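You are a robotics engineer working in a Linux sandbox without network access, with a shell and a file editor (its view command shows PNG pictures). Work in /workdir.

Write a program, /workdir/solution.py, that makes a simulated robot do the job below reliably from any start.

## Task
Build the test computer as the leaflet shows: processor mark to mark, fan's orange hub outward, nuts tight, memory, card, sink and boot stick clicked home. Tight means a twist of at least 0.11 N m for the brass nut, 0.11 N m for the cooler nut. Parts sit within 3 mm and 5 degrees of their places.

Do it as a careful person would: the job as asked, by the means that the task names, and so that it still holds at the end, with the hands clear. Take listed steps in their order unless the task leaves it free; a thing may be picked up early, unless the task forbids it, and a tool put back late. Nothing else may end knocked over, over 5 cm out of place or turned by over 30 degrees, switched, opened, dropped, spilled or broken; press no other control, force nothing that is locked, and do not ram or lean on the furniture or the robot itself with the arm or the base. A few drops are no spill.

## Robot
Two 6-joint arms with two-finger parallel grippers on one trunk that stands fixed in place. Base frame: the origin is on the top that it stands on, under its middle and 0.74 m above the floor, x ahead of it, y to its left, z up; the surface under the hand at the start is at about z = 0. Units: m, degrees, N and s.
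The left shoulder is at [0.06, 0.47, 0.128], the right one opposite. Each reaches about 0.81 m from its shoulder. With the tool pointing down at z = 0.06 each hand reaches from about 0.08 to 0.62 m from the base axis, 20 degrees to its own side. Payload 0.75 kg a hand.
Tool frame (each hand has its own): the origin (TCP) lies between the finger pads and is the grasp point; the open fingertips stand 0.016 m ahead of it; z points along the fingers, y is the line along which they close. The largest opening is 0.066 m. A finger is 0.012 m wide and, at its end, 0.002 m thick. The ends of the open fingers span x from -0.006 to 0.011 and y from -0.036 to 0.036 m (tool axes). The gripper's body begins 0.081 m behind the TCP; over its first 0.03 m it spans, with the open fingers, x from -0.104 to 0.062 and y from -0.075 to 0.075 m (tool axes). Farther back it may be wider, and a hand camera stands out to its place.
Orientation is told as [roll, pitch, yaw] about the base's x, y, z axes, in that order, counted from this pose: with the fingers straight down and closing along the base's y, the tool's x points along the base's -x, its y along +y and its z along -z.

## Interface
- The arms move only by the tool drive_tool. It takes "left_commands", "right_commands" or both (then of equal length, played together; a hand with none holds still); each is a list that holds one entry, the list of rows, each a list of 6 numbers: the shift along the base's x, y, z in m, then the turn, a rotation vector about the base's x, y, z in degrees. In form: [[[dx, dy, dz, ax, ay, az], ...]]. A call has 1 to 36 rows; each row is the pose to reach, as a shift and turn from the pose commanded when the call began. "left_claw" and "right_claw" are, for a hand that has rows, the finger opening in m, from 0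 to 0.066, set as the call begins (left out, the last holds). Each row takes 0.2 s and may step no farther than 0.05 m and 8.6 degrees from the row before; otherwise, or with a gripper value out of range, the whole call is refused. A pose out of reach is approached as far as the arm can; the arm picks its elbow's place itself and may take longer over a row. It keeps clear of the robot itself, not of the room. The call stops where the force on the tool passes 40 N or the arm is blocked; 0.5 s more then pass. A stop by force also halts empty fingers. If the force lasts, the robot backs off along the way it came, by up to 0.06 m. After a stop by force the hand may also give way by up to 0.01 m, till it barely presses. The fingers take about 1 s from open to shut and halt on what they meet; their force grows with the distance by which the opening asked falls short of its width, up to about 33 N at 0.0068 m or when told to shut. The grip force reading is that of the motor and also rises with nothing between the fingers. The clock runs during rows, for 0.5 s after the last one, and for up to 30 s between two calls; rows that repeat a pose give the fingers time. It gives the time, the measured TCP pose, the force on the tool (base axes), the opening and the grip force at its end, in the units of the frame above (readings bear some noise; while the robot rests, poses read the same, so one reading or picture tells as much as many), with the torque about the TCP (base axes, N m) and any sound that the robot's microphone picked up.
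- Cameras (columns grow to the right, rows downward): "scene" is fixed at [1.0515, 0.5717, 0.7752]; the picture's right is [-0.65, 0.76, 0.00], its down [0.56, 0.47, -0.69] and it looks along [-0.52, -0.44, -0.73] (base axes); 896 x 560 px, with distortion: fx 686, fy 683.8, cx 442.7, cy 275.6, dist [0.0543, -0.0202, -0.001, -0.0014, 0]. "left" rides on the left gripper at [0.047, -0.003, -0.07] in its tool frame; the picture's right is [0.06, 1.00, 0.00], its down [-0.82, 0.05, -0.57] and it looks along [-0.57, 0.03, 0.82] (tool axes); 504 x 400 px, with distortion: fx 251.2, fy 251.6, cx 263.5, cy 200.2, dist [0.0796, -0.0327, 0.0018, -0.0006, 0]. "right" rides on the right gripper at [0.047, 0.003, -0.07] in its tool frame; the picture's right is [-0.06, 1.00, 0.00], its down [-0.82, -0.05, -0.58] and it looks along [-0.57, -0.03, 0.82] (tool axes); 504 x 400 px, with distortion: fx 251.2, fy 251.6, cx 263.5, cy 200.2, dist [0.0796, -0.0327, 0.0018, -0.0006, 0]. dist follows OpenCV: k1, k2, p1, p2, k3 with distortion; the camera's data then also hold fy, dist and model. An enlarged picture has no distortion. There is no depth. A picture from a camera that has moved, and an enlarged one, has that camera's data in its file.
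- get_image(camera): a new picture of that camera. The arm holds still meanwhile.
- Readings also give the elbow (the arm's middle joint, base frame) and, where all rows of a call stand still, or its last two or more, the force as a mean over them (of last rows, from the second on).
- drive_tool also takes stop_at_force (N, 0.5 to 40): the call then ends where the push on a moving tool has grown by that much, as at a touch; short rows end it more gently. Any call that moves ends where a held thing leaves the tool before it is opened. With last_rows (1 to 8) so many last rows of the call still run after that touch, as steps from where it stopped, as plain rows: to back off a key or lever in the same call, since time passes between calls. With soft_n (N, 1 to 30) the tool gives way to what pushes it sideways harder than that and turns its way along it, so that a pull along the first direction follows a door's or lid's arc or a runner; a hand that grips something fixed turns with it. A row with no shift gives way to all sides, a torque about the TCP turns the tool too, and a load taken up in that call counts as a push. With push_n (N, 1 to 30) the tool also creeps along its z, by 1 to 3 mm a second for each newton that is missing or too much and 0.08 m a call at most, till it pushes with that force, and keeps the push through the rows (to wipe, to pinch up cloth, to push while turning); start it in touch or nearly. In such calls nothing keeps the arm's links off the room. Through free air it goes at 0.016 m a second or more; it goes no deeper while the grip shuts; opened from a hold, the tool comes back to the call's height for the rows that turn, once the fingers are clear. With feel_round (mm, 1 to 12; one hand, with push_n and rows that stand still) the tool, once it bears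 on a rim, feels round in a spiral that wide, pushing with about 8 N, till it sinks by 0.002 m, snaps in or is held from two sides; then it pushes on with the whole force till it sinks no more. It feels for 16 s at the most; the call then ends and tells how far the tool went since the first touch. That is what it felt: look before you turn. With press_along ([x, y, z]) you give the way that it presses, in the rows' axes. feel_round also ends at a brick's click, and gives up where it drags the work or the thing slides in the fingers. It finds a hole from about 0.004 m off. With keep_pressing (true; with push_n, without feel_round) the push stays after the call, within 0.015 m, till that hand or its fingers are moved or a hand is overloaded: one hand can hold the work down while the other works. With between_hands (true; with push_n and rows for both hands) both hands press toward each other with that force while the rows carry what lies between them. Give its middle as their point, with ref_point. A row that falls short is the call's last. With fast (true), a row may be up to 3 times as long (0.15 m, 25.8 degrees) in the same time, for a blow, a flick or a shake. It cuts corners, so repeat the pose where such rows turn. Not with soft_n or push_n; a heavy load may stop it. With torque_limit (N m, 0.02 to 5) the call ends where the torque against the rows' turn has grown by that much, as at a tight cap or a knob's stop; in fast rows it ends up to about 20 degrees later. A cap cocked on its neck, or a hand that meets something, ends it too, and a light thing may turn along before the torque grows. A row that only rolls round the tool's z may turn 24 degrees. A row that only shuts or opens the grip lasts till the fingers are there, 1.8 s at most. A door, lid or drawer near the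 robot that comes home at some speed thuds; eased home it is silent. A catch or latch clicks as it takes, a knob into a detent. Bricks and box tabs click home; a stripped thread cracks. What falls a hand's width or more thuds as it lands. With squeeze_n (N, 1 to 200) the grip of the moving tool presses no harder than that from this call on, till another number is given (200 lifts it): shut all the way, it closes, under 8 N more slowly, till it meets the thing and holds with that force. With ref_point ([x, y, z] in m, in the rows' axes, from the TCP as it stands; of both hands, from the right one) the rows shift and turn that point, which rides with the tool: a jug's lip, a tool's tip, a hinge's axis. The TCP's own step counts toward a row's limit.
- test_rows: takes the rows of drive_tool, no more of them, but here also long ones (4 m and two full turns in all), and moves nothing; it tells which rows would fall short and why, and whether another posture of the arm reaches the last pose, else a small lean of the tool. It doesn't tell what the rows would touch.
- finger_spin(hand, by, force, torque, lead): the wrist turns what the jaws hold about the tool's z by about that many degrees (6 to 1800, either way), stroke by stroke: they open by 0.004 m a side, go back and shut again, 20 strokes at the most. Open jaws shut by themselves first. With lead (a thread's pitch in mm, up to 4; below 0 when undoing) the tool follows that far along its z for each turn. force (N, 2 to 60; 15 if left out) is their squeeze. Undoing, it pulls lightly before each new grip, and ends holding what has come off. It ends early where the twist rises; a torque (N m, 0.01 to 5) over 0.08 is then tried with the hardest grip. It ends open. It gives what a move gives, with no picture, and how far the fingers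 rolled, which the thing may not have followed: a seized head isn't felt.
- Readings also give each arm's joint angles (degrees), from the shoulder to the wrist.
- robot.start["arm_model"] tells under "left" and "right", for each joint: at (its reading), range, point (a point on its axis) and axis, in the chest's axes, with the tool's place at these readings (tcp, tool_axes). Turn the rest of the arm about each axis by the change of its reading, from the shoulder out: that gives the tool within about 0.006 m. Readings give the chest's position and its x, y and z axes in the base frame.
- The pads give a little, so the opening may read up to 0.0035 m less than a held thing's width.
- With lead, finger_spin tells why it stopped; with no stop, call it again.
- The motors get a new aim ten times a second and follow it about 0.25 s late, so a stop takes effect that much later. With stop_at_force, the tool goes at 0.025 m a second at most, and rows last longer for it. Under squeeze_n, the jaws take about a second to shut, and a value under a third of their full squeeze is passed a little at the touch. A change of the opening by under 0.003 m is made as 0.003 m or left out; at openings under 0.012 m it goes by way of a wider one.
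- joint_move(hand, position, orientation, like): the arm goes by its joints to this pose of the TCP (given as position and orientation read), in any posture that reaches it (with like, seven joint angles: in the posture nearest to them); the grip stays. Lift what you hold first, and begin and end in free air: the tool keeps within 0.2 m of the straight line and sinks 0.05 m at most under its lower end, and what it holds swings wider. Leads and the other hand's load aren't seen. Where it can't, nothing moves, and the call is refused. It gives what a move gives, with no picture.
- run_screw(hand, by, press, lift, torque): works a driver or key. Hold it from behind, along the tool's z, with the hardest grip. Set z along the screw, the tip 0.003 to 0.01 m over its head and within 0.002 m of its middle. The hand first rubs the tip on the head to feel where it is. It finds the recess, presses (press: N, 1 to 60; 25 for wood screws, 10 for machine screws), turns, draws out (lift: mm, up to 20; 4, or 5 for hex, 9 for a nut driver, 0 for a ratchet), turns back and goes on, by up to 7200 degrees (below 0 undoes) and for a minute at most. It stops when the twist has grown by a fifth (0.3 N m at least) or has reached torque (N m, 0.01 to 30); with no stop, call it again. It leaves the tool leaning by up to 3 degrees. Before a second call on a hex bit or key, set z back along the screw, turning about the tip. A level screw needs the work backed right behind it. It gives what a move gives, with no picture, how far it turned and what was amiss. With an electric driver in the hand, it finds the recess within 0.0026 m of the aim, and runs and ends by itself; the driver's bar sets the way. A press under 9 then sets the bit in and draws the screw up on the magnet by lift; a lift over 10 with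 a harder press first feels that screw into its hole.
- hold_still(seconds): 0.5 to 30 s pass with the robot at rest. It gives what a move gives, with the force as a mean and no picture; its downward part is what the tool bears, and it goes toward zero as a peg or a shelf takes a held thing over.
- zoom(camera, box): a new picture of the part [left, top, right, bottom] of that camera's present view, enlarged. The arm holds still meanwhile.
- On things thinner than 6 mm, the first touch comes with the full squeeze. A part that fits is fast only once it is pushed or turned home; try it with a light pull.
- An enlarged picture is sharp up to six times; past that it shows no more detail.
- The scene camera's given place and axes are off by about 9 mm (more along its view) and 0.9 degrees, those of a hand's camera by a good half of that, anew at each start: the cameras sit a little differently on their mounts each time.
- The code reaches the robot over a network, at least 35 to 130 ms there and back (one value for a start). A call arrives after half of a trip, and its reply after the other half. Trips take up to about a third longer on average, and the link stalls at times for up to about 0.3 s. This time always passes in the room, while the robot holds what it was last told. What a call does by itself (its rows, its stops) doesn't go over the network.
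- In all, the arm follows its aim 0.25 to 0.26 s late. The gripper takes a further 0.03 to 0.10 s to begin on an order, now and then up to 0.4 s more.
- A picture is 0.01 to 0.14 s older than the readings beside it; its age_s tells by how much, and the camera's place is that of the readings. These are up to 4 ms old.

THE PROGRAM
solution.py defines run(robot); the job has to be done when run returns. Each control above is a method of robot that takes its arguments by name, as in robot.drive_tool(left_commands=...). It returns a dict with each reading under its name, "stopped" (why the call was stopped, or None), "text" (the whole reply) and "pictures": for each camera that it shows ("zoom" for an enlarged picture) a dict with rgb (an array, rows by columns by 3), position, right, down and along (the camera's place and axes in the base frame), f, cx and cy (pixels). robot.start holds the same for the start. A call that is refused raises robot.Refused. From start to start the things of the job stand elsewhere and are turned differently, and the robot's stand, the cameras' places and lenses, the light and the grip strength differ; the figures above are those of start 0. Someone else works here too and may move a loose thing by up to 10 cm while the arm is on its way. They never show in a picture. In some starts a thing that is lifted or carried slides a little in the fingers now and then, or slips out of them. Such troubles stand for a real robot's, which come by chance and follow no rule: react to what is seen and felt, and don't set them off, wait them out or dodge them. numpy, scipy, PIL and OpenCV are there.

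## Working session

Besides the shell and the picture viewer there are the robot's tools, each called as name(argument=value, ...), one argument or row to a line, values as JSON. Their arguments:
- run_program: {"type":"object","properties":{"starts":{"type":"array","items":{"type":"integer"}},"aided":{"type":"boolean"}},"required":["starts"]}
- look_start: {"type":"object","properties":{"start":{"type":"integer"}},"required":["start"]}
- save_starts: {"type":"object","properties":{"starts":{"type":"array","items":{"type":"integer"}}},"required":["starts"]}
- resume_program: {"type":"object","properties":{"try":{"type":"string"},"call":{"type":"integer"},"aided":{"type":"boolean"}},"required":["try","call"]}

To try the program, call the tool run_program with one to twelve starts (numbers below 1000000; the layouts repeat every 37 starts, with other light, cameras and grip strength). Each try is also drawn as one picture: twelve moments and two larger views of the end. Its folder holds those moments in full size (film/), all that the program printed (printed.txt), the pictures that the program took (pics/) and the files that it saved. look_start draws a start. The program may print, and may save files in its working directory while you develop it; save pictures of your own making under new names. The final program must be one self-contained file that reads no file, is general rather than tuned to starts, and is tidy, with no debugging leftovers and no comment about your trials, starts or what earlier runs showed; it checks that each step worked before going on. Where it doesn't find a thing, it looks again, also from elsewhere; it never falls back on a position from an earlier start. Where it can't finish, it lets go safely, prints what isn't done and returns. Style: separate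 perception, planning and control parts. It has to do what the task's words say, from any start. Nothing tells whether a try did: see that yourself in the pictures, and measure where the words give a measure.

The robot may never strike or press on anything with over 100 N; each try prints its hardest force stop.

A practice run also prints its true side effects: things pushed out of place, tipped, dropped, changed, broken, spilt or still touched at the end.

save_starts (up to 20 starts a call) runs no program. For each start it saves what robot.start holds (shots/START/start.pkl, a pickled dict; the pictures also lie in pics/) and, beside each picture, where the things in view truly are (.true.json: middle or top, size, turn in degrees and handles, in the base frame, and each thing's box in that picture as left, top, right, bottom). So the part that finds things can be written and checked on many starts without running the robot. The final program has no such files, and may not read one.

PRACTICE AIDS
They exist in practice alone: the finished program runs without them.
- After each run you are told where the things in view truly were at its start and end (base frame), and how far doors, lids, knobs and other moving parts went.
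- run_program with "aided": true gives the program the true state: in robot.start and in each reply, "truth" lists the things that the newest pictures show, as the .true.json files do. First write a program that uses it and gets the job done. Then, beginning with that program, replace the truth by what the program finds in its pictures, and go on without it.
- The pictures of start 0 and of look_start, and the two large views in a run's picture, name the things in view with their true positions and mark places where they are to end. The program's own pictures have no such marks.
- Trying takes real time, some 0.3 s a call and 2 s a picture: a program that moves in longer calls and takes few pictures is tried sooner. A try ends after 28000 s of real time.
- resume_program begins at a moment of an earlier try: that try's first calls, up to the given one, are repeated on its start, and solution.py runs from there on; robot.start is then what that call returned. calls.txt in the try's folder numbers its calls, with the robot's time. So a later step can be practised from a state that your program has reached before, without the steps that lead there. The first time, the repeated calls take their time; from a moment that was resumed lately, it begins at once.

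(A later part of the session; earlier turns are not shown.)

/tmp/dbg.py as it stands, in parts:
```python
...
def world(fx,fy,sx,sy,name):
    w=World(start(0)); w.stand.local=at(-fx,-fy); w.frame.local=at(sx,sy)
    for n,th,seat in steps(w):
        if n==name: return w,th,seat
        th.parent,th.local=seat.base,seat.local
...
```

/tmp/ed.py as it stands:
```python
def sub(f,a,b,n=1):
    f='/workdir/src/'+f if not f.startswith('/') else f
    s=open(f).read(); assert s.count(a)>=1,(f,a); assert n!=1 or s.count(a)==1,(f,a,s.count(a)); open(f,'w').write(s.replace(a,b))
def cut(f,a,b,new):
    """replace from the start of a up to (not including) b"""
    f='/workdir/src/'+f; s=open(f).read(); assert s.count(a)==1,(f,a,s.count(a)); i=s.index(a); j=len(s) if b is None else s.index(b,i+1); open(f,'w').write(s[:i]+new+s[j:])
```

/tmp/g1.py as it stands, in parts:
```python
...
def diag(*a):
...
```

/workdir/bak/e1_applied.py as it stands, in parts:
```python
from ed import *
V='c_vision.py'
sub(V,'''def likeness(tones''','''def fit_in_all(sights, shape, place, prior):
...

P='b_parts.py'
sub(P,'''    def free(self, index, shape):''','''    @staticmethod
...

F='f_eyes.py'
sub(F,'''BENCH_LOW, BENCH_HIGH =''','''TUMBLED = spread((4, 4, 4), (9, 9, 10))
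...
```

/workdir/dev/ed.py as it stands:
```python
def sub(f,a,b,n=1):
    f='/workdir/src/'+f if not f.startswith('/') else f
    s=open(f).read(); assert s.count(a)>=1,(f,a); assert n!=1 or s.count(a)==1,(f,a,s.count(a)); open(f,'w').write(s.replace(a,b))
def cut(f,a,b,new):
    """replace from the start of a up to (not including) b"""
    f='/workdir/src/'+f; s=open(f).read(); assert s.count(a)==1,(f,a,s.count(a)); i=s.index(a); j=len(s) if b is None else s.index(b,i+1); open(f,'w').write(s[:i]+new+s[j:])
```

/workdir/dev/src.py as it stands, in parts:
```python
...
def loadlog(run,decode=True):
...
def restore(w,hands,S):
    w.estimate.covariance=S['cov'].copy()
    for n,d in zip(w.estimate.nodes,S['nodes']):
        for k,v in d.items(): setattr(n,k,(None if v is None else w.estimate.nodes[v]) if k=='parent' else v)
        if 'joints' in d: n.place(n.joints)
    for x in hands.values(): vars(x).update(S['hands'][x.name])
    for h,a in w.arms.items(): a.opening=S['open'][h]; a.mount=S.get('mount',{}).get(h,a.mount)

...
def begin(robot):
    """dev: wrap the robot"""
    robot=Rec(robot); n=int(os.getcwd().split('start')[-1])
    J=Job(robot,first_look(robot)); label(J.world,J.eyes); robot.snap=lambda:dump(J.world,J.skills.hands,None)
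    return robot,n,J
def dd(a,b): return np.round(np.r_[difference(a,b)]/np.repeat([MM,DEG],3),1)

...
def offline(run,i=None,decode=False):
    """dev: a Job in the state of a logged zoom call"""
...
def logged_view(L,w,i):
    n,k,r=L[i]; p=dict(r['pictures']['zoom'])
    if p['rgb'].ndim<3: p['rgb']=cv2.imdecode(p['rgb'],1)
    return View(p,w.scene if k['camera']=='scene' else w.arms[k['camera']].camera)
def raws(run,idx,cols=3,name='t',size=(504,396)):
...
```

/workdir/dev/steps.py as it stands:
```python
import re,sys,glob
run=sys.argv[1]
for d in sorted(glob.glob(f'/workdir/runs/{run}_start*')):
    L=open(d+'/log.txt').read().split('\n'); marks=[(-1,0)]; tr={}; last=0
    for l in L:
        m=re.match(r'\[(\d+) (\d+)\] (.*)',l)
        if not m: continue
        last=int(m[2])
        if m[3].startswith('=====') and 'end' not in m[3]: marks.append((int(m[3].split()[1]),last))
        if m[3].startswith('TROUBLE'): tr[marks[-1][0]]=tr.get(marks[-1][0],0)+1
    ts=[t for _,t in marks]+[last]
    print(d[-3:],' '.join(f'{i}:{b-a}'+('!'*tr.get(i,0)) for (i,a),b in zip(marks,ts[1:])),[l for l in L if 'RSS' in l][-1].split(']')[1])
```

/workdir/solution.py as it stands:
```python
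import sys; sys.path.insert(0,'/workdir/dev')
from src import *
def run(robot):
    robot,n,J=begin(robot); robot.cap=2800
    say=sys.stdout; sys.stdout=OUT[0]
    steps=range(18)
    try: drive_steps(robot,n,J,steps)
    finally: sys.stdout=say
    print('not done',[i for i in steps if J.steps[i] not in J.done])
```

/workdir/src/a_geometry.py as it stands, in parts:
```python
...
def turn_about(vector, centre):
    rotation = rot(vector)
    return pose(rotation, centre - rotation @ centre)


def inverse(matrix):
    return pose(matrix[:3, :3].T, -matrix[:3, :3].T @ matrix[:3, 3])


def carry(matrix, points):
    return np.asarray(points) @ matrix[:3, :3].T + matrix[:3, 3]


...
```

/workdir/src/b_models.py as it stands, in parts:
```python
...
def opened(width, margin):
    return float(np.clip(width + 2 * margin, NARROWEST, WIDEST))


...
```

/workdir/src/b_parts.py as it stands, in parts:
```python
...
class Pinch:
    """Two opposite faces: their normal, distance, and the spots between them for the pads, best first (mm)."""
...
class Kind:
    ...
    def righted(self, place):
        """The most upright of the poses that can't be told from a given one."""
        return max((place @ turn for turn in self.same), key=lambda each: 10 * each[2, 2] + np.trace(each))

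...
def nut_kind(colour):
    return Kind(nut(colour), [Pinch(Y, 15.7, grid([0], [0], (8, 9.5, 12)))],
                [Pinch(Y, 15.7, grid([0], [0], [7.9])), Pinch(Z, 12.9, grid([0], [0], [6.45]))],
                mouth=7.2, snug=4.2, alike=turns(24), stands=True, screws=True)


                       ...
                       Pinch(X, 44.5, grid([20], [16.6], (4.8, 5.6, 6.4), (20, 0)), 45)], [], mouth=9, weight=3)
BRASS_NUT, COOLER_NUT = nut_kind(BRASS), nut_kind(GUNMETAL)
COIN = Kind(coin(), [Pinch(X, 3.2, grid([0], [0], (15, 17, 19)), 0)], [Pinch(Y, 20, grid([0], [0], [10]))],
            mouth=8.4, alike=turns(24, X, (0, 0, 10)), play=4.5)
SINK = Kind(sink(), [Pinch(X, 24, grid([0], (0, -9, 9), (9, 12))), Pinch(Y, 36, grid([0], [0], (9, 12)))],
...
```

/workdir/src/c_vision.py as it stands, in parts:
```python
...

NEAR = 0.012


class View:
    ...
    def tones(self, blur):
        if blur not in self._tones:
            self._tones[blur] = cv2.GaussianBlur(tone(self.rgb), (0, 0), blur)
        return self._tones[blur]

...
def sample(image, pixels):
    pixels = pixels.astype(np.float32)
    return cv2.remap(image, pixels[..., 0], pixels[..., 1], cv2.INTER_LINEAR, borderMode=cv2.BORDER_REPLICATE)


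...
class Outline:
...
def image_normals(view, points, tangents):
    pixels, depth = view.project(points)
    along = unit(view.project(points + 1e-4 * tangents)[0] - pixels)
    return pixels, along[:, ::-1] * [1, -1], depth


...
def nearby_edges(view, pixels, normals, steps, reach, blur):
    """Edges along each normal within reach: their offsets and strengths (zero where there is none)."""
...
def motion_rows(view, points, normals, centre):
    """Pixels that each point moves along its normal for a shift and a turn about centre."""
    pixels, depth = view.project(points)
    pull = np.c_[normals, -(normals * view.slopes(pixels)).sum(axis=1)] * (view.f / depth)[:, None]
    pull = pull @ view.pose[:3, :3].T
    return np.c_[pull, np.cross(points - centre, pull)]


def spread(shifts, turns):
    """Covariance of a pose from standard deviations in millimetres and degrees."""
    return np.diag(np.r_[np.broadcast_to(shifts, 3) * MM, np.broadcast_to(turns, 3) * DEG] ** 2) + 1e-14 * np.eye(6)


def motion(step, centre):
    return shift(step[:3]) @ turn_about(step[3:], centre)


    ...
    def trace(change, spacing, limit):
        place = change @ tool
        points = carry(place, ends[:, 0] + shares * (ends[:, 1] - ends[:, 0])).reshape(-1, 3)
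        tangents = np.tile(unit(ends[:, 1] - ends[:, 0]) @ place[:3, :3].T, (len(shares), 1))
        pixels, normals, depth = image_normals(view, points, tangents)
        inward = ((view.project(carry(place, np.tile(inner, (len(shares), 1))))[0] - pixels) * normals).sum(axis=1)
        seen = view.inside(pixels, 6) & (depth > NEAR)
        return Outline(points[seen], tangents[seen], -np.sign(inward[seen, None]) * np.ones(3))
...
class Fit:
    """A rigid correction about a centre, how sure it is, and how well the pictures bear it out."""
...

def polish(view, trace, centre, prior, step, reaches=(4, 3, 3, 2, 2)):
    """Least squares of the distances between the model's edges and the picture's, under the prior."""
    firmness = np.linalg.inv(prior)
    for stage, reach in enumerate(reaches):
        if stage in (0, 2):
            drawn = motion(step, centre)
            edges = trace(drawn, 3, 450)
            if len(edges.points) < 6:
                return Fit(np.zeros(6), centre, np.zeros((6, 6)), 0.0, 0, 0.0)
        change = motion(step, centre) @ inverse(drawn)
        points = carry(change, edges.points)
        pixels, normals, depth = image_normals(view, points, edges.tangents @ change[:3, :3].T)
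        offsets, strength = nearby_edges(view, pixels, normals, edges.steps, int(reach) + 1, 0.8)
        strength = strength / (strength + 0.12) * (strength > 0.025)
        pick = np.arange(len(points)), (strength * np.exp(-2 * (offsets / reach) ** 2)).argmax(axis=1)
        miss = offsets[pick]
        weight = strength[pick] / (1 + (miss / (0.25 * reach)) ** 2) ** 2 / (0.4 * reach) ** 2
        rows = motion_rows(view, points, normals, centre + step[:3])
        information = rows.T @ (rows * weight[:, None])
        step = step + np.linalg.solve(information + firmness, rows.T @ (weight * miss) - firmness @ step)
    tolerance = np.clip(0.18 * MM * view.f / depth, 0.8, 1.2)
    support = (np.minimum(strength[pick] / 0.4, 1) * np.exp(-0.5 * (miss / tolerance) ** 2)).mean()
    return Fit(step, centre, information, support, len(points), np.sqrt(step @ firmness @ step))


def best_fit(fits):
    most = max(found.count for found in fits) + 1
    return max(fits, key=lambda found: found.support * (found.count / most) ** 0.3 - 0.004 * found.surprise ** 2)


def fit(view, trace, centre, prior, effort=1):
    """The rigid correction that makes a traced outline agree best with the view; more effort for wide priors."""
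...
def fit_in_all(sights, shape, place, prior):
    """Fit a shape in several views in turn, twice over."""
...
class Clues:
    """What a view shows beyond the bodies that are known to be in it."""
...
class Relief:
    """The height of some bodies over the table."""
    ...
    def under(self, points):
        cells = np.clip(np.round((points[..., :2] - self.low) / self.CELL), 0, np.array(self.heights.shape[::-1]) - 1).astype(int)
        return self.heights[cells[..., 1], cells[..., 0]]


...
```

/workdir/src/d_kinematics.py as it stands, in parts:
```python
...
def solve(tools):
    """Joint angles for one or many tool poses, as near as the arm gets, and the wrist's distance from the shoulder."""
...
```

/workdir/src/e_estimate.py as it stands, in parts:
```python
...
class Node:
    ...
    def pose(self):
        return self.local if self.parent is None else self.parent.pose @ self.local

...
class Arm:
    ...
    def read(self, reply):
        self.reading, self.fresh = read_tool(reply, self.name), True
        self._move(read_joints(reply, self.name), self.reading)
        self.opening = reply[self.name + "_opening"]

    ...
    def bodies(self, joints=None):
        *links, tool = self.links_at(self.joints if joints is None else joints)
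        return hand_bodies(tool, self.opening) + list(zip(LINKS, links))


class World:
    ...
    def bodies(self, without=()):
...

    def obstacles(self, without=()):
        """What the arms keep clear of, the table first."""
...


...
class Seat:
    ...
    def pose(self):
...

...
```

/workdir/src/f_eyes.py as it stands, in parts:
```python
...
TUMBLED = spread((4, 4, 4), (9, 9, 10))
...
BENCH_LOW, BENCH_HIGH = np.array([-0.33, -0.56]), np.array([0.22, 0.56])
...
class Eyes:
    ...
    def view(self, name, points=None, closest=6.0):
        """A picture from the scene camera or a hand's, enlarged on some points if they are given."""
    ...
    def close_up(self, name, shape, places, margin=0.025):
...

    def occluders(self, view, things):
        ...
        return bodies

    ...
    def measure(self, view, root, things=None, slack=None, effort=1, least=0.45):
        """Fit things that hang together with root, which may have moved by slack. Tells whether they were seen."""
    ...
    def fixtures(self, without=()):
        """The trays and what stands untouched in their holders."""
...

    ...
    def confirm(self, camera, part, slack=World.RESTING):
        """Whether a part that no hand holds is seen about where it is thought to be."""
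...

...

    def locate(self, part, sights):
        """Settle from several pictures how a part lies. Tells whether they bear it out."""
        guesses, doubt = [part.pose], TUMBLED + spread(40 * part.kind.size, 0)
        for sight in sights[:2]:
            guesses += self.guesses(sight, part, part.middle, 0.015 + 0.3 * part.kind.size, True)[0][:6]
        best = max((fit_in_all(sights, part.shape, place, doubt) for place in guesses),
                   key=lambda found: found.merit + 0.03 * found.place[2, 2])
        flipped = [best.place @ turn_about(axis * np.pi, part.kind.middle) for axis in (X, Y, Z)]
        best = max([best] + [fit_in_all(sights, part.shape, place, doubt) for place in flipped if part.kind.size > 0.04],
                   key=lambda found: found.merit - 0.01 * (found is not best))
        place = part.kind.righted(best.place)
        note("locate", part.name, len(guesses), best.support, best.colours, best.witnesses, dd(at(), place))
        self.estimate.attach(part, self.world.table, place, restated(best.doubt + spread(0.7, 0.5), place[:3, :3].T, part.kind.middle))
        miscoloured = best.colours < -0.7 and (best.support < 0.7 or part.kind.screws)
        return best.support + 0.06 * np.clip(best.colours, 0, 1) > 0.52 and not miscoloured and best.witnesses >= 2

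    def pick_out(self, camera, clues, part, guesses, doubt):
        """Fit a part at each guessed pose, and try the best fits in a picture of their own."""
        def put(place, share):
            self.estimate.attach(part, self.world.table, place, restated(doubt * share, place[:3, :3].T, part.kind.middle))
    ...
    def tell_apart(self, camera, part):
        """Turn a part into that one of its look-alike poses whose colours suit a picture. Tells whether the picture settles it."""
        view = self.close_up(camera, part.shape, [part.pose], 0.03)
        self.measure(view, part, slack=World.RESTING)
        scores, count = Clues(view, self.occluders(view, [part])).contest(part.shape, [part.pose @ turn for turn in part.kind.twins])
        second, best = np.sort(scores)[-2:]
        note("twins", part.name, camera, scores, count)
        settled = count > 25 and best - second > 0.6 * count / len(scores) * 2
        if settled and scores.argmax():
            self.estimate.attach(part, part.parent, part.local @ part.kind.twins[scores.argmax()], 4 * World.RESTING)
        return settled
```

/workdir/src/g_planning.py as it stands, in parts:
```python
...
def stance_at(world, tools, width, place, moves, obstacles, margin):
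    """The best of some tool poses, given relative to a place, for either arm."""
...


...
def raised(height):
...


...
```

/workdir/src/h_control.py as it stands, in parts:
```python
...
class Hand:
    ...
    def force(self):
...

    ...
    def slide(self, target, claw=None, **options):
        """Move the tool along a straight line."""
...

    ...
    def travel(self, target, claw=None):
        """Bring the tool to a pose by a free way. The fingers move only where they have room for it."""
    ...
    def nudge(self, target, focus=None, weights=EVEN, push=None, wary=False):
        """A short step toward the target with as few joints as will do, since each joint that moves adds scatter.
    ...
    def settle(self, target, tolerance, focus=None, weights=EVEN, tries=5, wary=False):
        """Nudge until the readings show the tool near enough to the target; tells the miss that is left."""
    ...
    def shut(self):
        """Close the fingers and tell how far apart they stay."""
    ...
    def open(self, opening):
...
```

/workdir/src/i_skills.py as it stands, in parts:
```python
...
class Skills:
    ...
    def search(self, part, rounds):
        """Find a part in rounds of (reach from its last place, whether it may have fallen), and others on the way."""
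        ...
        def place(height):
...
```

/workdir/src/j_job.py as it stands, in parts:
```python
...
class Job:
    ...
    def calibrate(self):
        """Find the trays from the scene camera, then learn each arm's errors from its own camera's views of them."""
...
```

```bash
cd /workdir; cat > /tmp/e1.py <<'EOF'
from ed import *
old=open('/workdir/src/c_vision.py').read()
a=old.index('def polish('); b=old.index('def best_fit(')
new='''def polish(view, trace, centre, prior, step, reaches=(4, 3, 3, 2, 2)):
    """Least squares of the distances between the model's edges and the picture's, under the prior.
    Blur spills light over every edge toward its dark side, by a seventh unknown in pixels."""
    firmness, state = np.linalg.inv(np.pad(prior, (0, 1)) + np.diag([0] * 6 + [SPILL ** 2])), np.r_[step, 0]
    for stage, reach in enumerate(reaches):
        step, spill = state[:6], state[6]
        if stage in (0, 2):
            drawn = motion(step, centre)
            edges = trace(drawn, 3, 450)
            if len(edges.points) < 6:
                return Fit(np.zeros(6), centre, np.zeros((6, 6)), 0.0, 0, 0.0)
        change = motion(step, centre) @ inverse(drawn)
        points = carry(change, edges.points)
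        pixels, normals, depth = image_normals(view, points, edges.tangents @ change[:3, :3].T)
        sides = sample(view.tones(0.8), pixels[:, None] + np.array([[-3], [3]]) * normals[:, None]).mean(axis=2)
        darkward = np.tanh(sides[:, 0] - sides[:, 1])
        offsets, strength = nearby_edges(view, pixels + spill * darkward[:, None] * normals, normals, edges.steps, reach + 1, 0.8)
        strength = strength / (strength + 0.12) * (strength > 0.025)
        pick = np.arange(len(points)), (strength * np.exp(-2 * (offsets / reach) ** 2)).argmax(axis=1)
        miss = offsets[pick]
        weight = strength[pick] / (1 + (miss / (0.25 * reach)) ** 2) ** 2 / (0.4 * reach) ** 2
        rows = np.c_[motion_rows(view, points, normals, centre + step[:3]), darkward]
        information = rows.T @ (rows * weight[:, None])
        state = state + np.linalg.solve(information + firmness, rows.T @ (weight * miss) - firmness @ state)
    tolerance = np.clip(0.18 * MM * view.f / depth, 0.8, 1.2)
    support = (np.minimum(strength[pick] / 0.4, 1) * np.exp(-0.5 * (miss / tolerance) ** 2)).mean()
    information = information[:6, :6] - np.outer(information[:6, 6], information[6, :6]) / (information + firmness)[6, 6]
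    return Fit(state[:6], centre, information, support, len(points), np.sqrt(state[:6] @ firmness[:6, :6] @ state[:6]))


'''
open('/workdir/src/c_vision.py','w').write(old[:a]+new+old[b:])
sub('c_vision.py','NEAR = 0.012\n','NEAR, SPILL = 0.012, 0.5\n')
sub('f_eyes.py','settled = count > 25 and best - second > 0.6 * count / len(scores) * 2','settled = best - second > max(1.2 * count / len(scores), 160)')
EOF
cp -r src bak/src_020; ./py /tmp/e1.py
cat > dev/loc31.py <<'EOF'
import src
from src import *
L,J,w=offline('020_start31',194); E=J.eyes
nut=min(w.brass_nuts,key=lambda p:np.linalg.norm(p.pose[:2,3]-[.151,.311]))
print(dd(at(),nut.pose))
src.note=lambda *a:None
sights=[]
for i in (190,192,194):
    restore(w,J.skills.hands,L[i][2]['snap']); v=logged_view(L,w,i)
    E.measure(v,w.table,E.fixtures([nut])); sights.insert(0,Clues(v,E.occluders(v,[nut])))
guesses,doubt=[nut.pose],TUMBLED+spread(40*nut.kind.size,0)
for s in sights[:2]: guesses+=E.guesses(s,nut,nut.middle,0.015+0.3*nut.kind.size,True)[0][:6]
R=Relief(w.bodies([nut]),BENCH_LOW,BENCH_HIGH)
for g in guesses:
    f=fit_in_all(sights,nut.shape,g,doubt); p=carry(f.place,nut.shape.skin)
    print(dd(at(),g),'->',dd(at(),f.place),f'{f.support:.2f} {f.colours:.2f} {f.merit:.3f} afloat {(p[:,2]-R.under(p)).min()/MM:.1f}')
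raws(L,[190,192,194],3)
EOF
./py dev/loc31.py
```

```text
[ 150.8  312.6   17.3 -179.3   -4.    -0.1]
[ 150.8  312.6   17.3 -179.3   -4.    -0.1] -> [ 151.4  312.1   19.7 -179.5   -6.6    0.7] 0.85 2.26 1.119 afloat 2.8
[ 156.9  305.1   11.8   41.8 -100.8 -100.8] -> [ 157.7  307.1    9.1   40.5  -75.3 -107.4] 0.42 2.15 0.674 afloat -1.3
[152.3 309.7  16.9 180.    0.    0. ] -> [ 151.4  312.1   19.7 -179.6   -6.5    0.7] 0.85 2.26 1.120 afloat 2.7
[152.3 303.2  11.8   0.  127.3 127.3] -> [ 154.4  302.5    9.9    2.4 -106.9 -141.5] 0.27 1.35 0.436 afloat -0.8
[158.6 311.3  11.8  75.7 -58.1 -58.1] -> [170.  313.6   9.9  67.5 -56.  -64.3] 0.31 -0.85 0.207 afloat -1.4
[155.6 318.9  11.8  87.8 -23.5 -23.5] -> [153.7 319.2  16.5 121.1 -14.   -5.7] 0.48 1.93 0.713 afloat -1.0
[146.7 306.4  11.8  52.4  90.7  90.7] -> [146.2 310.3   9.   48.9  92.8  93.4] 0.36 1.21 0.501 afloat -2.8
[152.3 313.3  16.9 180.    0.    0. ] -> [ 151.4  312.    19.7 -179.5   -6.5    0.7] 0.85 2.26 1.120 afloat 2.7
[155.6 318.9  11.8  87.8 -23.5 -23.5] -> [153.7 319.2  16.5 121.1 -14.   -5.7] 0.48 1.93 0.713 afloat -1.0
[ 156.9  305.1   11.8   41.8 -100.8 -100.8] -> [ 157.7  307.1    9.1   40.5  -75.3 -107.4] 0.42 2.15 0.674 afloat -1.3
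[149.1 318.9  11.8  87.8  23.5  23.5] -> [148.6 317.9  12.5  97.3  23.2  20.5] 0.38 2.19 0.644 afloat -1.3
[158.6 315.   11.8  75.7 -58.1 -58.1] -> [159.5 312.9   6.6  63.  -49.6 -67. ] 0.37 2.15 0.631 afloat -4.2
[152.3 303.2  11.8   0.  127.3 127.3] -> [ 154.4  302.5    9.9    2.4 -106.9 -141.5] 0.27 1.35 0.436 afloat -0.8
```

View /workdir/pics/t.png

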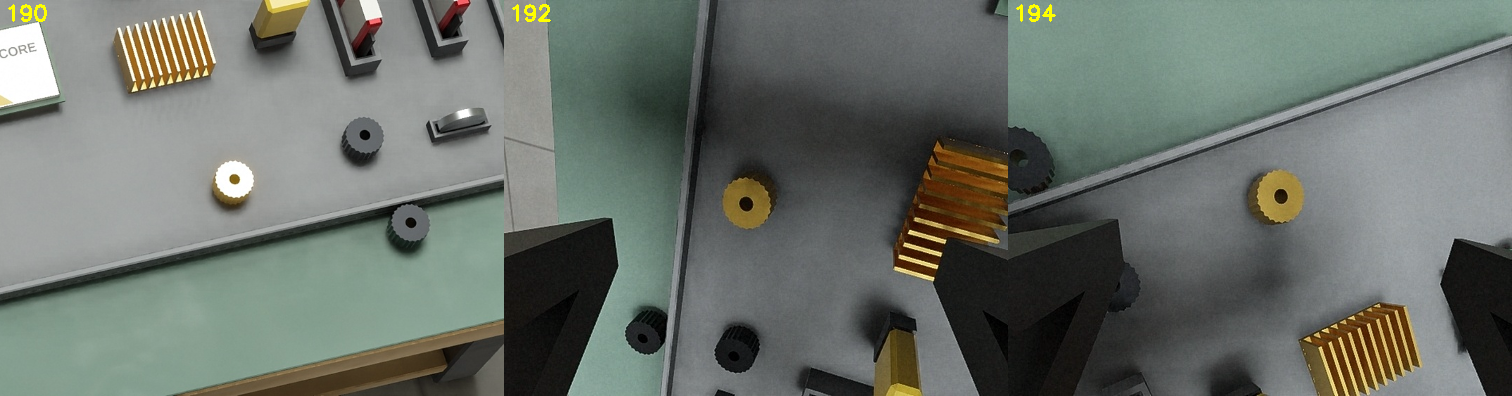

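```bash
cd /workdir; cat > /tmp/e2.py <<'EOF'
from ed import *
cut('f_eyes.py','    def locate(self, part, sights):','        place = part.kind.righted(best.place)','''    def locate(self, part, sights):
        """Settle from several pictures how a part lies. Tells whether they bear it out."""
        def merit(found):
            """A nut looks much the same either way up, but only one way lets it rest on the ground."""
            points = carry(found.place, part.shape.skin * [0.8, 0.8, 1])
            afloat = abs((points[:, 2] - relief.under(points)).min())
            return found.merit + part.kind.screws * (0.03 * found.place[2, 2] - 0.06 * np.clip(afloat / MM - 1, 0, 2))

        guesses, doubt = [part.pose], TUMBLED + spread(40 * part.kind.size, 0)
        relief = Relief(self.world.bodies([part]), BENCH_LOW, BENCH_HIGH)
        for sight in sights[:2]:
            guesses += self.guesses(sight, part, part.middle, 0.015 + 0.3 * part.kind.size, True)[0][:6]
        best = max((fit_in_all(sights, part.shape, place, doubt) for place in guesses),
                   key=lambda found: found.merit + 0.03 * found.place[2, 2])
        flips = [turn_about(axis * np.pi, part.kind.middle) for axis in (X, Y, Z) if part.kind.size > 0.04]
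        flips += [NUT_FLIP] * part.kind.screws
        best = max([best] + [fit_in_all(sights, part.shape, best.place @ flip, doubt) for flip in flips],
                   key=lambda found: merit(found) - 0.01 * (found is not best))
''')
sub('b_parts.py','BRASS_NUT, COOLER_NUT = nut_kind(BRASS), nut_kind(GUNMETAL)\n','BRASS_NUT, COOLER_NUT = nut_kind(BRASS), nut_kind(GUNMETAL)\nNUT_FLIP = turn_about(X * np.pi, 7.9 * MM * Z)\n')
EOF
./py /tmp/e2.py; cat >> dev/loc31.py <<'EOF'
src.note=lambda *a:print(*a) if a[0]=='locate' else None
print(E.locate(nut,sights))
EOF
./py dev/loc31.py | tail -2; sed -n 255,282p runs/020_start31/log.txt | cut -c1-170
```

```text
locate brass nut 13 0.8749310334236001 2.3198756234497426 3 [151.4 312.2   4.1   0.8   0.2   4.1]
True
[229 352] passed [ 0.1  0.2 -1.  -0.2 -0.1  0.3]
[232 364]    #115 right main board: ok s=0.73 n=690 z=1.9 [ 0.1  1.8 -0.7] [0.1 0.2 0.2]
[232 364]    #116 right frame: ok s=0.51 n=121 z=1.2 [-0.5  0.4  0.3] [ 0.1 -0.   0.1]
[232 364]    #117 right brass nut: ok s=0.61 n=108 z=0.7 [0.  0.1 0. ] [ 0.6 -0.2  0. ]
[233 364]    #118 scene main board: ok s=0.67 n=198 z=1.1 [ 0.  -0.9 -0. ] [-0.  -0.  -0.1]
[233 364]    #119 scene frame: ok s=0.79 n=721 z=2.2 [-0.1 -0.  -0.4] [-0.2  0.  -0.1]
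[233 364]    #120 scene brass nut: ok s=0.77 n=70 z=2.3 [ 0.5  0.8 -0.3] [-0.   0.1 -0.2]
[233 364] sight [1 1 1 1] [ 0.5  0.7 23.1  0.8 -0.4 -0.3]
[236 368]    #121 right main board: ok s=0.75 n=688 z=2.6 [-0.   0.3  0.6] [-0.   0.2  0.3]
[236 368]    #122 right frame: ok s=0.51 n=43 z=0.5 [-0.2  0.1 -0. ] [-0.   0.   0.1]
[236 368]    #123 right brass nut: ok s=0.66 n=159 z=0.8 [-0.1 -0.3  0.1] [ 0.2 -0.1 -0. ]
[237 368]    #124 scene main board: ok s=0.60 n=190 z=0.9 [-0.3 -0.3 -0. ] [-0.  -0.  -0.1]
[237 368]    #125 scene frame: ok s=0.80 n=702 z=1.5 [ 0.3 -0.2 -0.1] [-0.1  0.  -0.1]
[237 368]    #126 scene brass nut: ok s=0.77 n=69 z=1.3 [ 0.2  0.4 -0.1] [ 0.  -0.  -0.1]
[237 368] sight [1 1 1 1] [-1.1 -0.7  9.2  0.4 -0.2 -0.4]
[238 370] enter 0 0.55
[239 371] lower 2.2 2 [0. 0.] 0.0 [-0.1 -0.3  1.2  0.  -0.1 -0.3] [-4.21 -4.49  1.1 ]
[240 372] lower 3.7 4 [0. 0.] 0.0 [-0.5 -0.5 -1.8 -0.2  0.4 -0.6] [ 6.42  7.58 -0.19]
[244 375]    #127 right main board: ok s=0.80 n=700 z=1.7 [ 0.5  0.9 -0.6] [-0.1  0.   0.1]
[244 375]    #128 right frame: NO s=0.41 n=168 z=0.4 [-0.2  0.   0. ] [ 0. -0.  0.]
[244 375]    #129 right brass nut: ok s=0.47 n=183 z=3.6 [-1.2 -1.8 -3.9] [-0.2 -0.1  0. ]
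[245 375]    #130 scene main board: ok s=0.70 n=195 z=1.2 [-0.1 -0.8 -0. ] [-0.   0.  -0.1]
[245 375]    #131 scene frame: ok s=0.81 n=737 z=0.5 [ 0.1 -0.1 -0. ] [-0.  0.  0.]
[245 375]    #132 scene brass nut: ok s=0.56 n=63 z=4.4 [ 1.3  1.  -0.5] [-0.   0.1 -1.2]
[245 375] REVIEW brass nut [np.True_, np.True_] True 4.2 -0.07 [ 0.1 -0.6 -0.1 -0.2 -0.  -1.2]
[245 375] STROKE left 112.5 22.5
[248 387]    #133 left main board: ok s=0.79 n=724 z=2.2 [ 0.5 -0.   0.6] [-0.4 -0.2 -0.1]
[248 387]    #134 left frame: ok s=0.85 n=181 z=1.9 [0.5 0.6 0.3] [ 0.1 -0.  -0. ]
```

```bash
cd /workdir; cat > dev/driver_021.py <<'EOF'
import sys; sys.path.insert(0,'/workdir/dev')
from src import *
def run(robot):
    robot,n,J=begin(robot); robot.cap=600
    say=sys.stdout; sys.stdout=OUT[0]; out=[]
    try:
        J.calibrate(); w,S=J.world,J.skills; fan=w.fan
        if not fan.known: S.search(fan,[STANDING])
        for width,spot in ((25,(0,0,60)),(25,(20,0,58)),(4.1,(34,10.45,75))):
            tools=[t for t,c in Pinch(Y,width,[(*spot,0)],20).tools(-Z)]
            st=stance_at(w,tools,width*MM,fan.pose,[raised(0),raised(.03)],w.obstacles([fan]),TAKING)
            h=S.use(st.arm); op=opened(width*MM,(5 if width>10 else 4)*MM)
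            h.travel(raised(.04)(st.tool),op); J.eyes.confirm(h.name,fan); T=fan.pose@st.grasp
            h.settle(raised(.012+ (0.012 if width>10 else 0))(T),.8*MM); h.nudge(T,wary=True); h.nudge(T,wary=True)
            miss=h.miss(T)[:3]/MM; f=h.force.copy()
            J.eyes.close_up(h.name,fan.shape,[fan.pose])
            o=h.shut() if miss[2]>-4 else -1
            out.append(f'{width} {spot} miss {miss} force {f} opening {o/MM:.1f}')
            h.open(op); h.slide(raised(.04)(h.tool))
    finally: sys.stdout=say; print('\n'.join(out))
EOF
cp dev/driver_021.py solution.py
```

```text
(no output)
```

run_program(
  starts=[30],
)

```text
start 30: the program ran to its end; ended at 70 s after 62 calls; force stops 0; side effects: none; picture: runs/021_start30/film.png
truly, at the start (base frame, m): test frame middle [0.45, -0.01, 0.074], turned 90.0 degrees; main board middle [0.517, -0.33, 0.035], turned 90.0 degrees; coin cell middle [0.597, 0.402, 0.014], turned 90.0 degrees; test processor middle [0.533, 0.225, 0.014], turned 90.0 degrees; contact frame middle [0.457, 0.23, 0.015], turned 90.0 degrees; tower cooler middle [0.36, 0.365, 0.058], turned 90.0 degrees; cooler fan middle [0.36, 0.225, 0.044], turned 90.0 degrees; slim drive middle [0.46, 0.29, 0.054], turned 90.0 degrees; slim drive middle [0.46, 0.33, 0.054], turned 90.0 degrees; brass nut middle [0.595, 0.212, 0.011], turned 90.0 degrees; brass nut middle [0.588, 0.31, 0.011], turned 97.0 degrees; chipset sink middle [0.54, 0.29, 0.013], turned 90.0 degrees; cooler nut middle [0.637, 0.385, 0.007], turned -13.0 degrees; cooler nut middle [0.595, 0.36, 0.011], turned 90.0 degrees; memory stick middle [0.495, 0.371, 0.024], turned 90.0 degrees; memory stick middle [0.495, 0.409, 0.024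], turned 90.0 degrees
truly, at the end (base frame, m): test frame middle [0.45, -0.01, 0.074], turned 90.0 degrees; main board middle [0.517, -0.33, 0.035], turned 90.0 degrees; coin cell middle [0.597, 0.402, 0.014], turned 90.0 degrees; test processor middle [0.533, 0.225, 0.014], turned 90.0 degrees; contact frame middle [0.457, 0.23, 0.015], turned 90.0 degrees; tower cooler middle [0.36, 0.365, 0.058], turned 90.0 degrees; cooler fan middle [0.36, 0.225, 0.044], turned 90.0 degrees; slim drive middle [0.46, 0.29, 0.054], turned 90.0 degrees; slim drive middle [0.46, 0.33, 0.054], turned 90.0 degrees; brass nut middle [0.595, 0.212, 0.011], turned 90.0 degrees; brass nut middle [0.588, 0.31, 0.011], turned 97.0 degrees; chipset sink middle [0.54, 0.29, 0.013], turned 90.0 degrees; cooler nut middle [0.637, 0.385, 0.007], turned -13.0 degrees; cooler nut middle [0.595, 0.36, 0.011], turned 90.0 degrees; memory stick middle [0.495, 0.371, 0.024], turned 90.0 degrees; memory stick middle [0.495, 0.409, 0.024], turned 90.0 degrees
25 (0, 0, 60) miss [ 0.51 -0.55  0.83] force [-3.52  3.18  1.  ] opening 24.1
25 (20, 0, 58) miss [0.19 0.46 0.23] force [ 3.42 -3.48 -2.5 ] opening 24.1
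4.1 (34, 10.45, 75) miss [-1.39  1.06 -8.8 ] force [-2.1   2.38 16.5 ] opening -1000.0
```

```bash
cd /workdir; cat > /tmp/a.py <<'EOF'
import glob,re,collections,numpy as np
D=collections.defaultdict(list)
for f in glob.glob('/workdir/runs/020_start*/log.txt'):
    for l in open(f):
        m=re.search(r'#\d+ (\w+) (main board|frame|trays): (ok|NO) s=([\d.]+) n=(\d+) z=([\d.]+)',l)
        if m and int(m[5])>=100: D[('hand' if m[1]!='scene' else 'scene',m[2])].append((float(m[4]),float(m[6]),int(m[5])))
for k,v in D.items():
    v=np.array(v); print(k,len(v))
    for a,b in ((0,.2),(.2,.25),(.25,.3),(.3,.35),(.35,.4),(.4,.45),(.45,.5),(.5,.6),(.6,1)):
        s=v[(v[:,0]>=a)&(v[:,0]<b)]
        if len(s): print(f'   {a}-{b}: {len(s)} z pct',np.round(np.percentile(s[:,1],(10,50,90)),1))
EOF
./py /tmp/a.py; ./py dev/steps.py 020
```

```text
('scene', 'trays') 77
   0.35-0.4: 3 z pct [1.  1.  1.3]
   0.5-0.6: 2 z pct [1.2 1.2 1.2]
   0.6-1: 72 z pct [0.6 1.1 1.7]
('scene', 'main board') 794
   0.35-0.4: 3 z pct [0.5 0.6 1.5]
   0.4-0.45: 7 z pct [0.6 0.9 1.7]
   0.45-0.5: 6 z pct [0.6 0.8 1.2]
   0.5-0.6: 124 z pct [0.3 0.7 1.5]
   0.6-1: 654 z pct [0.3 0.7 1.3]
('hand', 'trays') 298
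   0.35-0.4: 1 z pct [0.9 0.9 0.9]
   0.4-0.45: 2 z pct [0.5 1.1 1.7]
   0.45-0.5: 5 z pct [0.9 1.  1.2]
   0.5-0.6: 50 z pct [0.7 1.2 1.7]
   0.6-1: 240 z pct [0.6 1.2 2.2]
('hand', 'frame') 353
   0.4-0.45: 3 z pct [0.5 1.  1.3]
   0.45-0.5: 9 z pct [0.6 0.9 1.4]
   0.5-0.6: 64 z pct [0.5 1.  2. ]
   0.6-1: 277 z pct [0.4 1.  1.9]
('scene', 'frame') 267
   0.4-0.45: 1 z pct [1.3 1.3 1.3]
   0.45-0.5: 4 z pct [1.1 1.9 2.4]
   0.5-0.6: 65 z pct [0.4 0.8 1.9]
   0.6-1: 197 z pct [0.4 0.8 1.8]
('hand', 'main board') 1261
   0.3-0.35: 1 z pct [0.8 0.8 0.8]
   0.35-0.4: 23 z pct [0.7 1.2 1.4]
   0.4-0.45: 40 z pct [0.4 0.8 1.5]
   0.45-0.5: 57 z pct [0.5 0.8 1.3]
   0.5-0.6: 222 z pct [0.4 0.9 1.5]
   0.6-1: 918 z pct [0.4 0.8 1.6]
t20 -1:69 0:37 1:129 2:152 3:32 4:37 5:28 6:30 7:51 8:212 9:521 10:69 11:96 12:89 13:37 14:118 15:61 16:36 17:30  RSS 404 cpu 216.87
t21 -1:78 0:32 1:150 2:194 3:49 4:75 5:65 6:74 7:75 8:287 9:281 10:73 11:94 12:111 13:36 14:125 15:64 16:32 17:31  RSS 400 cpu 249.61
t22 -1:72 0:34 1:153 2:176 3:25 4:40 5:31 6:71 7:63 8:213 9:282 10:71 11:90 12:93 13:38 14:114 15:65 16:41 17:30  RSS 368 cpu 198.05
t23 -1:73 0:108! 1:167 2:178 3:51 4:67 5:57 6:91 7:176! 8:234 9:370 10:70 11:167! 12:89 13:40 14:110 15:55 16:29 17:29  RSS 506 cpu 419.95
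t24 -1:86 0:34 1:151 2:206 3:59 4:73 5:56 6:86 7:65 8:270 9:312 10:69 11:96 12:86 13:39 14:167! 15:53 16:29 17:32  RSS 434 cpu 254.66
t25 -1:59 0:29 1:161 2:154 3:28 4:39 5:41 6:82 7:69 8:214 9:286 10:68 11:92 12:89 13:45 14:125 15:67 16:30 17:45  RSS 390 cpu 207.02
t26 -1:77 0:35 1:149 2:204 3:56 4:77 5:64 6:101 7:82 8:244 9:305 10:72 11:97 12:82 13:37 14:123 15:59 16:32 17:34  RSS 368 cpu 230.2
t27 -1:70 0:34 1:177 2:195 3:50 4:86 5:62 6:90 7:65 8:265 9:316 10:77 11:71 12:95 13:41 14:126 15:67 16:28 17:36  RSS 405 cpu 274.55
t28 -1:46 0:26 1:154 2:159 3:23 4:41 5:32 6:85 7:68 8:213 9:297 10:66 11:86 12:88 13:44 14:115 15:58 16:33 17:35  RSS 405 cpu 197.82
t29 -1:68 0:30 1:200 2:226 3:34 4:41 5:63 6:94 7:71 8:271 9:316 10:71 11:277! 12:281! 13:43 14:122 15:60 16:31 17:34  RSS 417 cpu 289.42
t30 -1:69 0:114! 1:141 2:142 3:27 4:39 5:60 6:79 7:59 8:219 9:310 10:397!!!!!!!! 11:76 12:95 13:35 14:114 15:62 16:30 17:29  RSS 545 cpu 774.43
t31 -1:79 0:31 1:156 2:415! 3:32 4:40 5:33 6:83 7:68 8:230 9:313 10:76 11:117 12:100 13:36 14:143 15:70 16:32 17:35  RSS 370 cpu 266.7
```

```bash
cd /workdir; ls runs | grep -E "start(14|51|162|199|236|273|310|347|384|421|458|495|532)$"
```

```text
015_start51
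016_start162
017_start199
017_start236
018_start273
018_start310
018_start347
018_start384
019_start421
019_start458
019_start495
019_start532
```

```bash
cd /workdir; cat dev/driver_019.py | head -70; for r in 019_start421 019_start458 019_start495 019_start532; do echo == $r; ./lg $r | tail -32 | cut -c1-150; done
```

```text
import sys; sys.path.insert(0,'/workdir/dev')
from src import *
PLAN={265:[0,5,7,11,12],266:[0,5,7,11,12],259:[0,11,12,3,4],271:[0,5,7,10,11,12],267:[0,11,12,15,13],262:[0,11,12,4,3],264:[0,5,7,11,12],269:[0,11,12,3,15]}
def wedge(robot,n,J):
    J.calibrate(); w,S=J.world,J.skills
    nut=[p for p in w.cooler_nuts if not p.known or p.pose[1,3]>.43][0]
    w.estimate.attach(nut,w.table,at(32.5,443.5,5.2),spread((1,1,1),(3,6,1))); nut.known=nut.moved=True
    arm=w.arms['left']; hand=S.use(arm)
    tools=[pose(axes,np.array([0,0,.0065])-axes@PAD) for axes in hand_axes(np.arange(-40,41,10)) if abs(axes[1,1])>.99]
    st=stance_at(w,tools,15.7*MM,nut.pose,[raised(0),raised(.02)],w.obstacles([nut,w.table]),TAKING)
    log('stance',st.cost,st.tool[:3,1],st.tool[:3,2])
    hand.travel(raised(.03)(st.tool),.028); J.eyes.confirm('left',nut); log('nut',dd(at(),nut.pose))
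    T=shift((nut.middle-np.array([.0325,.4435,0]))*[1,1,0])@st.tool
    hand.settle(raised(.012)(T),MM); hand.nudge(T,wary=True); hand.settle(T,.7*MM,tries=2,wary=True); log('at',hand.miss(T)/MM); log('go shut',hand.shut()/MM)
    T0=hand.tool.copy(); c=carry(T0,PAD)*[1,1,0]+.009*Z; base=np.array(hand.reply['left_torque'])
    def go(axis,deg,lift,centre=c,look=True):
        T=raised(lift*MM)(turn_about(axis*deg*DEG,centre)@T0)
        if not np.isfinite(posture_cost(arm,T)): log('unreach',deg)
        hand.slide(T,free=False,longest=10*MM,shortest=4*MM)
        log('go',deg,lift,hand.miss(T)/np.repeat([MM,DEG],3),hand.force,np.array(hand.reply['left_torque'])-base,arm.opening/MM)
        if look: J.eyes.view('scene',c+.03*box((-1,1),(-1,1),(0,1),None).corners)
    if n==421:
        for a,l in ((-15,1),(-30,2),(-45,4),(-55,7),(0,8)): go(X,a,l)
    if n==458:
        for a,l in ((15,1),(30,2),(45,4),(55,7),(0,8)): go(X,a,l)
    if n==495:
        for k,a in enumerate((20,-20,25,-25,30,-30,30,-30,0)): go(X,a,3+k*.7)
    if n==532:
        go(Y,0,7); robot.hold_still(seconds=20); go(Y,0,7.5)
        for k,a in enumerate((20,-20,20,-20,0)): go(Y,a,8)
        for k,a in enumerate((20,-20,20,-20,0)): go(Z,a,8)
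    go(Y,0,16); J.eyes.view('left')
def run(robot):
    robot,n,J=begin(robot); robot.cap=470
    say=sys.stdout; sys.stdout=OUT[0]
    if n not in PLAN:
        try: wedge(robot,n,J)
        except Exception: log(__import__('traceback').format_exc())
        sys.stdout=say; return
    steps=PLAN[n]
    try: drive_steps(robot,n,J,steps)
    finally: sys.stdout=say
    print('not done',[i for i in steps if J.steps[i] not in J.done])
== 019_start421
[34 52] Traceback (most recent call last):
 File "solution.py", line 37, in run
 try: wedge(robot,n,J)
 ~~~~~^^^^^^^^^^^
 File "solution.py", line 10, in wedge
 st=stance_at(w,tools,15.7*MM,nut.pose,[raised(0),raised(.02)],w.obstacles([nut,w.table]),TAKING)
 File "/workdir/src/g_planning.py", line 439, in stance_at
 return best_stance(Access(arm, weightless, grasps, [place], moves, obstacles, margin) for arm in world.arms.values())
 File "/workdir/src/g_planning.py", line 431, in best_stance
 raise Trouble("no room for the hand")
src.Trouble: no room for the hand

== 019_start458
[32 49] Traceback (most recent call last):
 File "solution.py", line 37, in run
 try: wedge(robot,n,J)
 ~~~~~^^^^^^^^^^^
 File "solution.py", line 10, in wedge
 st=stance_at(w,tools,15.7*MM,nut.pose,[raised(0),raised(.02)],w.obstacles([nut,w.table]),TAKING)
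 File "/workdir/src/g_planning.py", line 439, in stance_at
 return best_stance(Access(arm, weightless, grasps, [place], moves, obstacles, margin) for arm in world.arms.values())
 File "/workdir/src/g_planning.py", line 431, in best_stance
 raise Trouble("no room for the hand")
src.Trouble: no room for the hand

== 019_start495
[32 52] Traceback (most recent call last):
 File "solution.py", line 37, in run
 try: wedge(robot,n,J)
 ~~~~~^^^^^^^^^^^
 File "solution.py", line 10, in wedge
 st=stance_at(w,tools,15.7*MM,nut.pose,[raised(0),raised(.02)],w.obstacles([nut,w.table]),TAKING)
 File "/workdir/src/g_planning.py", line 439, in stance_at
 return best_stance(Access(arm, weightless, grasps, [place], moves, obstacles, margin) for arm in world.arms.values())
 File "/workdir/src/g_planning.py", line 431, in best_stance
 raise Trouble("no room for the hand")
src.Trouble: no room for the hand

== 019_start532
[34 53] Traceback (most recent call last):
 File "solution.py", line 37, in run
 try: wedge(robot,n,J)
 ~~~~~^^^^^^^^^^^
 File "solution.py", line 10, in wedge
 st=stance_at(w,tools,15.7*MM,nut.pose,[raised(0),raised(.02)],w.obstacles([nut,w.table]),TAKING)
 File "/workdir/src/g_planning.py", line 439, in stance_at
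 return best_stance(Access(arm, weightless, grasps, [place], moves, obstacles, margin) for arm in world.arms.values())
 File "/workdir/src/g_planning.py", line 431, in best_stance
 raise Trouble("no room for the hand")
src.Trouble: no room for the hand
```

```bash
cd /workdir; ./lg 018_start273 | tail -32 | cut -c1-170; cat > /tmp/b.py <<'EOF'
from src import *
L=loadlog('018_start273',False); idx=[i for i,(n,k,r) in enumerate(L) if n=='zoom']; print(idx[-24:],[L[i][1]['camera'][0] for i in idx[-24:]])
raws(L,idx[-9:],3)
T=json.load(open('/workdir/shots/14/pics/000_scene.true.json'))['things']
for t in T:
    if 'nut' in t['name'] or 'frame' in t['name'] or 'tray' in t['name']: print({k:v for k,v in t.items() if k!='box'})
EOF
./py /tmp/b.py
```

```text
[38 66] locate cooler nut 13 0.73 0.86 3 [ 32.1 443.1 3.4 -0.1 -0.4 -7.3]
[38 66] examine True [ 32.1 443.1 3.4 -0.1 -0.4 -7.3]
[38 66] stance 0.78 [-1. 0. 0.] [-0. -0.17 -0.98]
[45 90] BLOCKED [-0.5 -0.41 -3.27] [-4.22 0.33 8.19]
[53 96] BLOCKED [-0.11 0.39 -3.45] [-6.52 0.33 7.69]
[60 102] nut [ 32.8 443.1 6. -2.2 -6. 0.2]
[61 103] grip cooler nut 15.1 15.7 33.4
[62 106] go 20 1.0 [ 1.14 0.45 -0.29 -0.13 -0.22 0.14] [-10.4 0.01 0.38] [ 0.04 -0.31 -0.11] 15.4
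[64 111] STOPPED stopped in row 18 (left hand): the held thing left the tool; the commanded pose is now the measured one
[64 111] TEXT stopped in row 18 (left hand): the held thing left the tool; the commanded pose is now the measured one
[64 111] go -20 1.9 [ -4.04 1.29 -5.12 0.11 -11.24 0.17] [-0.4 -0.4 0.4] [ 0.04 -0.2 0.1 ] 0.0
[66 116] go 20 2.8 [ 0.2 2.23 -2.29 0.13 -0.45 0.42] [-8.31 0.32 4.38] [ 0.04 -0.11 -0.05] 0.0
[68 121] go -20 3.7 [-0.13 0.35 -1.95 -0.08 0.08 -0.04] [ 6.3 -0.1 0.71] [ 0.03 -0.08 0.04] 0.0
[70 127] go 20 4.6 [-0.07 1.54 -0.32 -0.09 -0.05 0.24] [-7.6 1.21 2.58] [-0.04 -0.19 -0.05] 0.0
[72 132] go -20 5.5 [ 0.59 -0.51 -0.15 -0.15 -0.34 -0.3 ] [ 5.2 -1.01 -0.69] [-0.03 -0.04 0.02] 0.0
[74 138] go 20 6.4 [ 0.74 0.55 1.38 -0.1 -0.22 0.17] [-8.8 -0.19 0.68] [-0.06 -0.21 -0.04] 0.0
[76 141] go 0 7.3 [ 1.89 -0.51 1.69 -0.07 -0.72 -0.21] [ 8.7 -1.41 -0.68] [ 0.01 -0.06 0.05] 0.0
[78 142] go 0 14 [-0.11 0.03 0.16 0.03 -0.24 0.08] [-0.89 -0.71 -3.9 ] [-0.01 -0.2 -0.02] 0.0
[21, 22, 23, 24, 26, 29, 30, 32, 34, 36, 38, 40, 47, 55, 63, 65, 67, 69, 71, 73, 75, 77, 79, 82] ['l', 'l', 'l', 'l', 'l', 'r', 'r', 'r', 's', 'l', 'l', 'l', 'l', 'l', 's', 's', 's', 's', 's', 's', 's', 's', 's', 'l']
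{'name': 'test frame', 'centre': [0.45, -0.06, 0.074], 'size': [0.33, 0.21, 0.147], 'yaw': 90.0, 'tilt': 0, 'foot_top_z': [0.0, 0.147]}
{'name': 'contact frame', 'centre': [0.457, 0.18, 0.015], 'size': [0.056, 0.056, 0.007], 'yaw': 90.0, 'tilt': 0, 'foot_top_z': [0.012, 0.019]}
{'name': 'brass nut', 'centre': [0.595, 0.162, 0.011], 'size': [0.016, 0.016, 0.013], 'yaw': 90.0, 'tilt': 0, 'foot_top_z': [0.004, 0.017]}
{'name': 'brass nut', 'centre': [0.595, 0.199, 0.011], 'size': [0.016, 0.016, 0.013], 'yaw': 90.0, 'tilt': 0, 'foot_top_z': [0.004, 0.017]}
{'name': 'cooler nut', 'centre': [0.587, 0.252, 0.011], 'size': [0.016, 0.016, 0.013], 'yaw': 120.0, 'tilt': 0, 'foot_top_z': [0.004, 0.017]}
```

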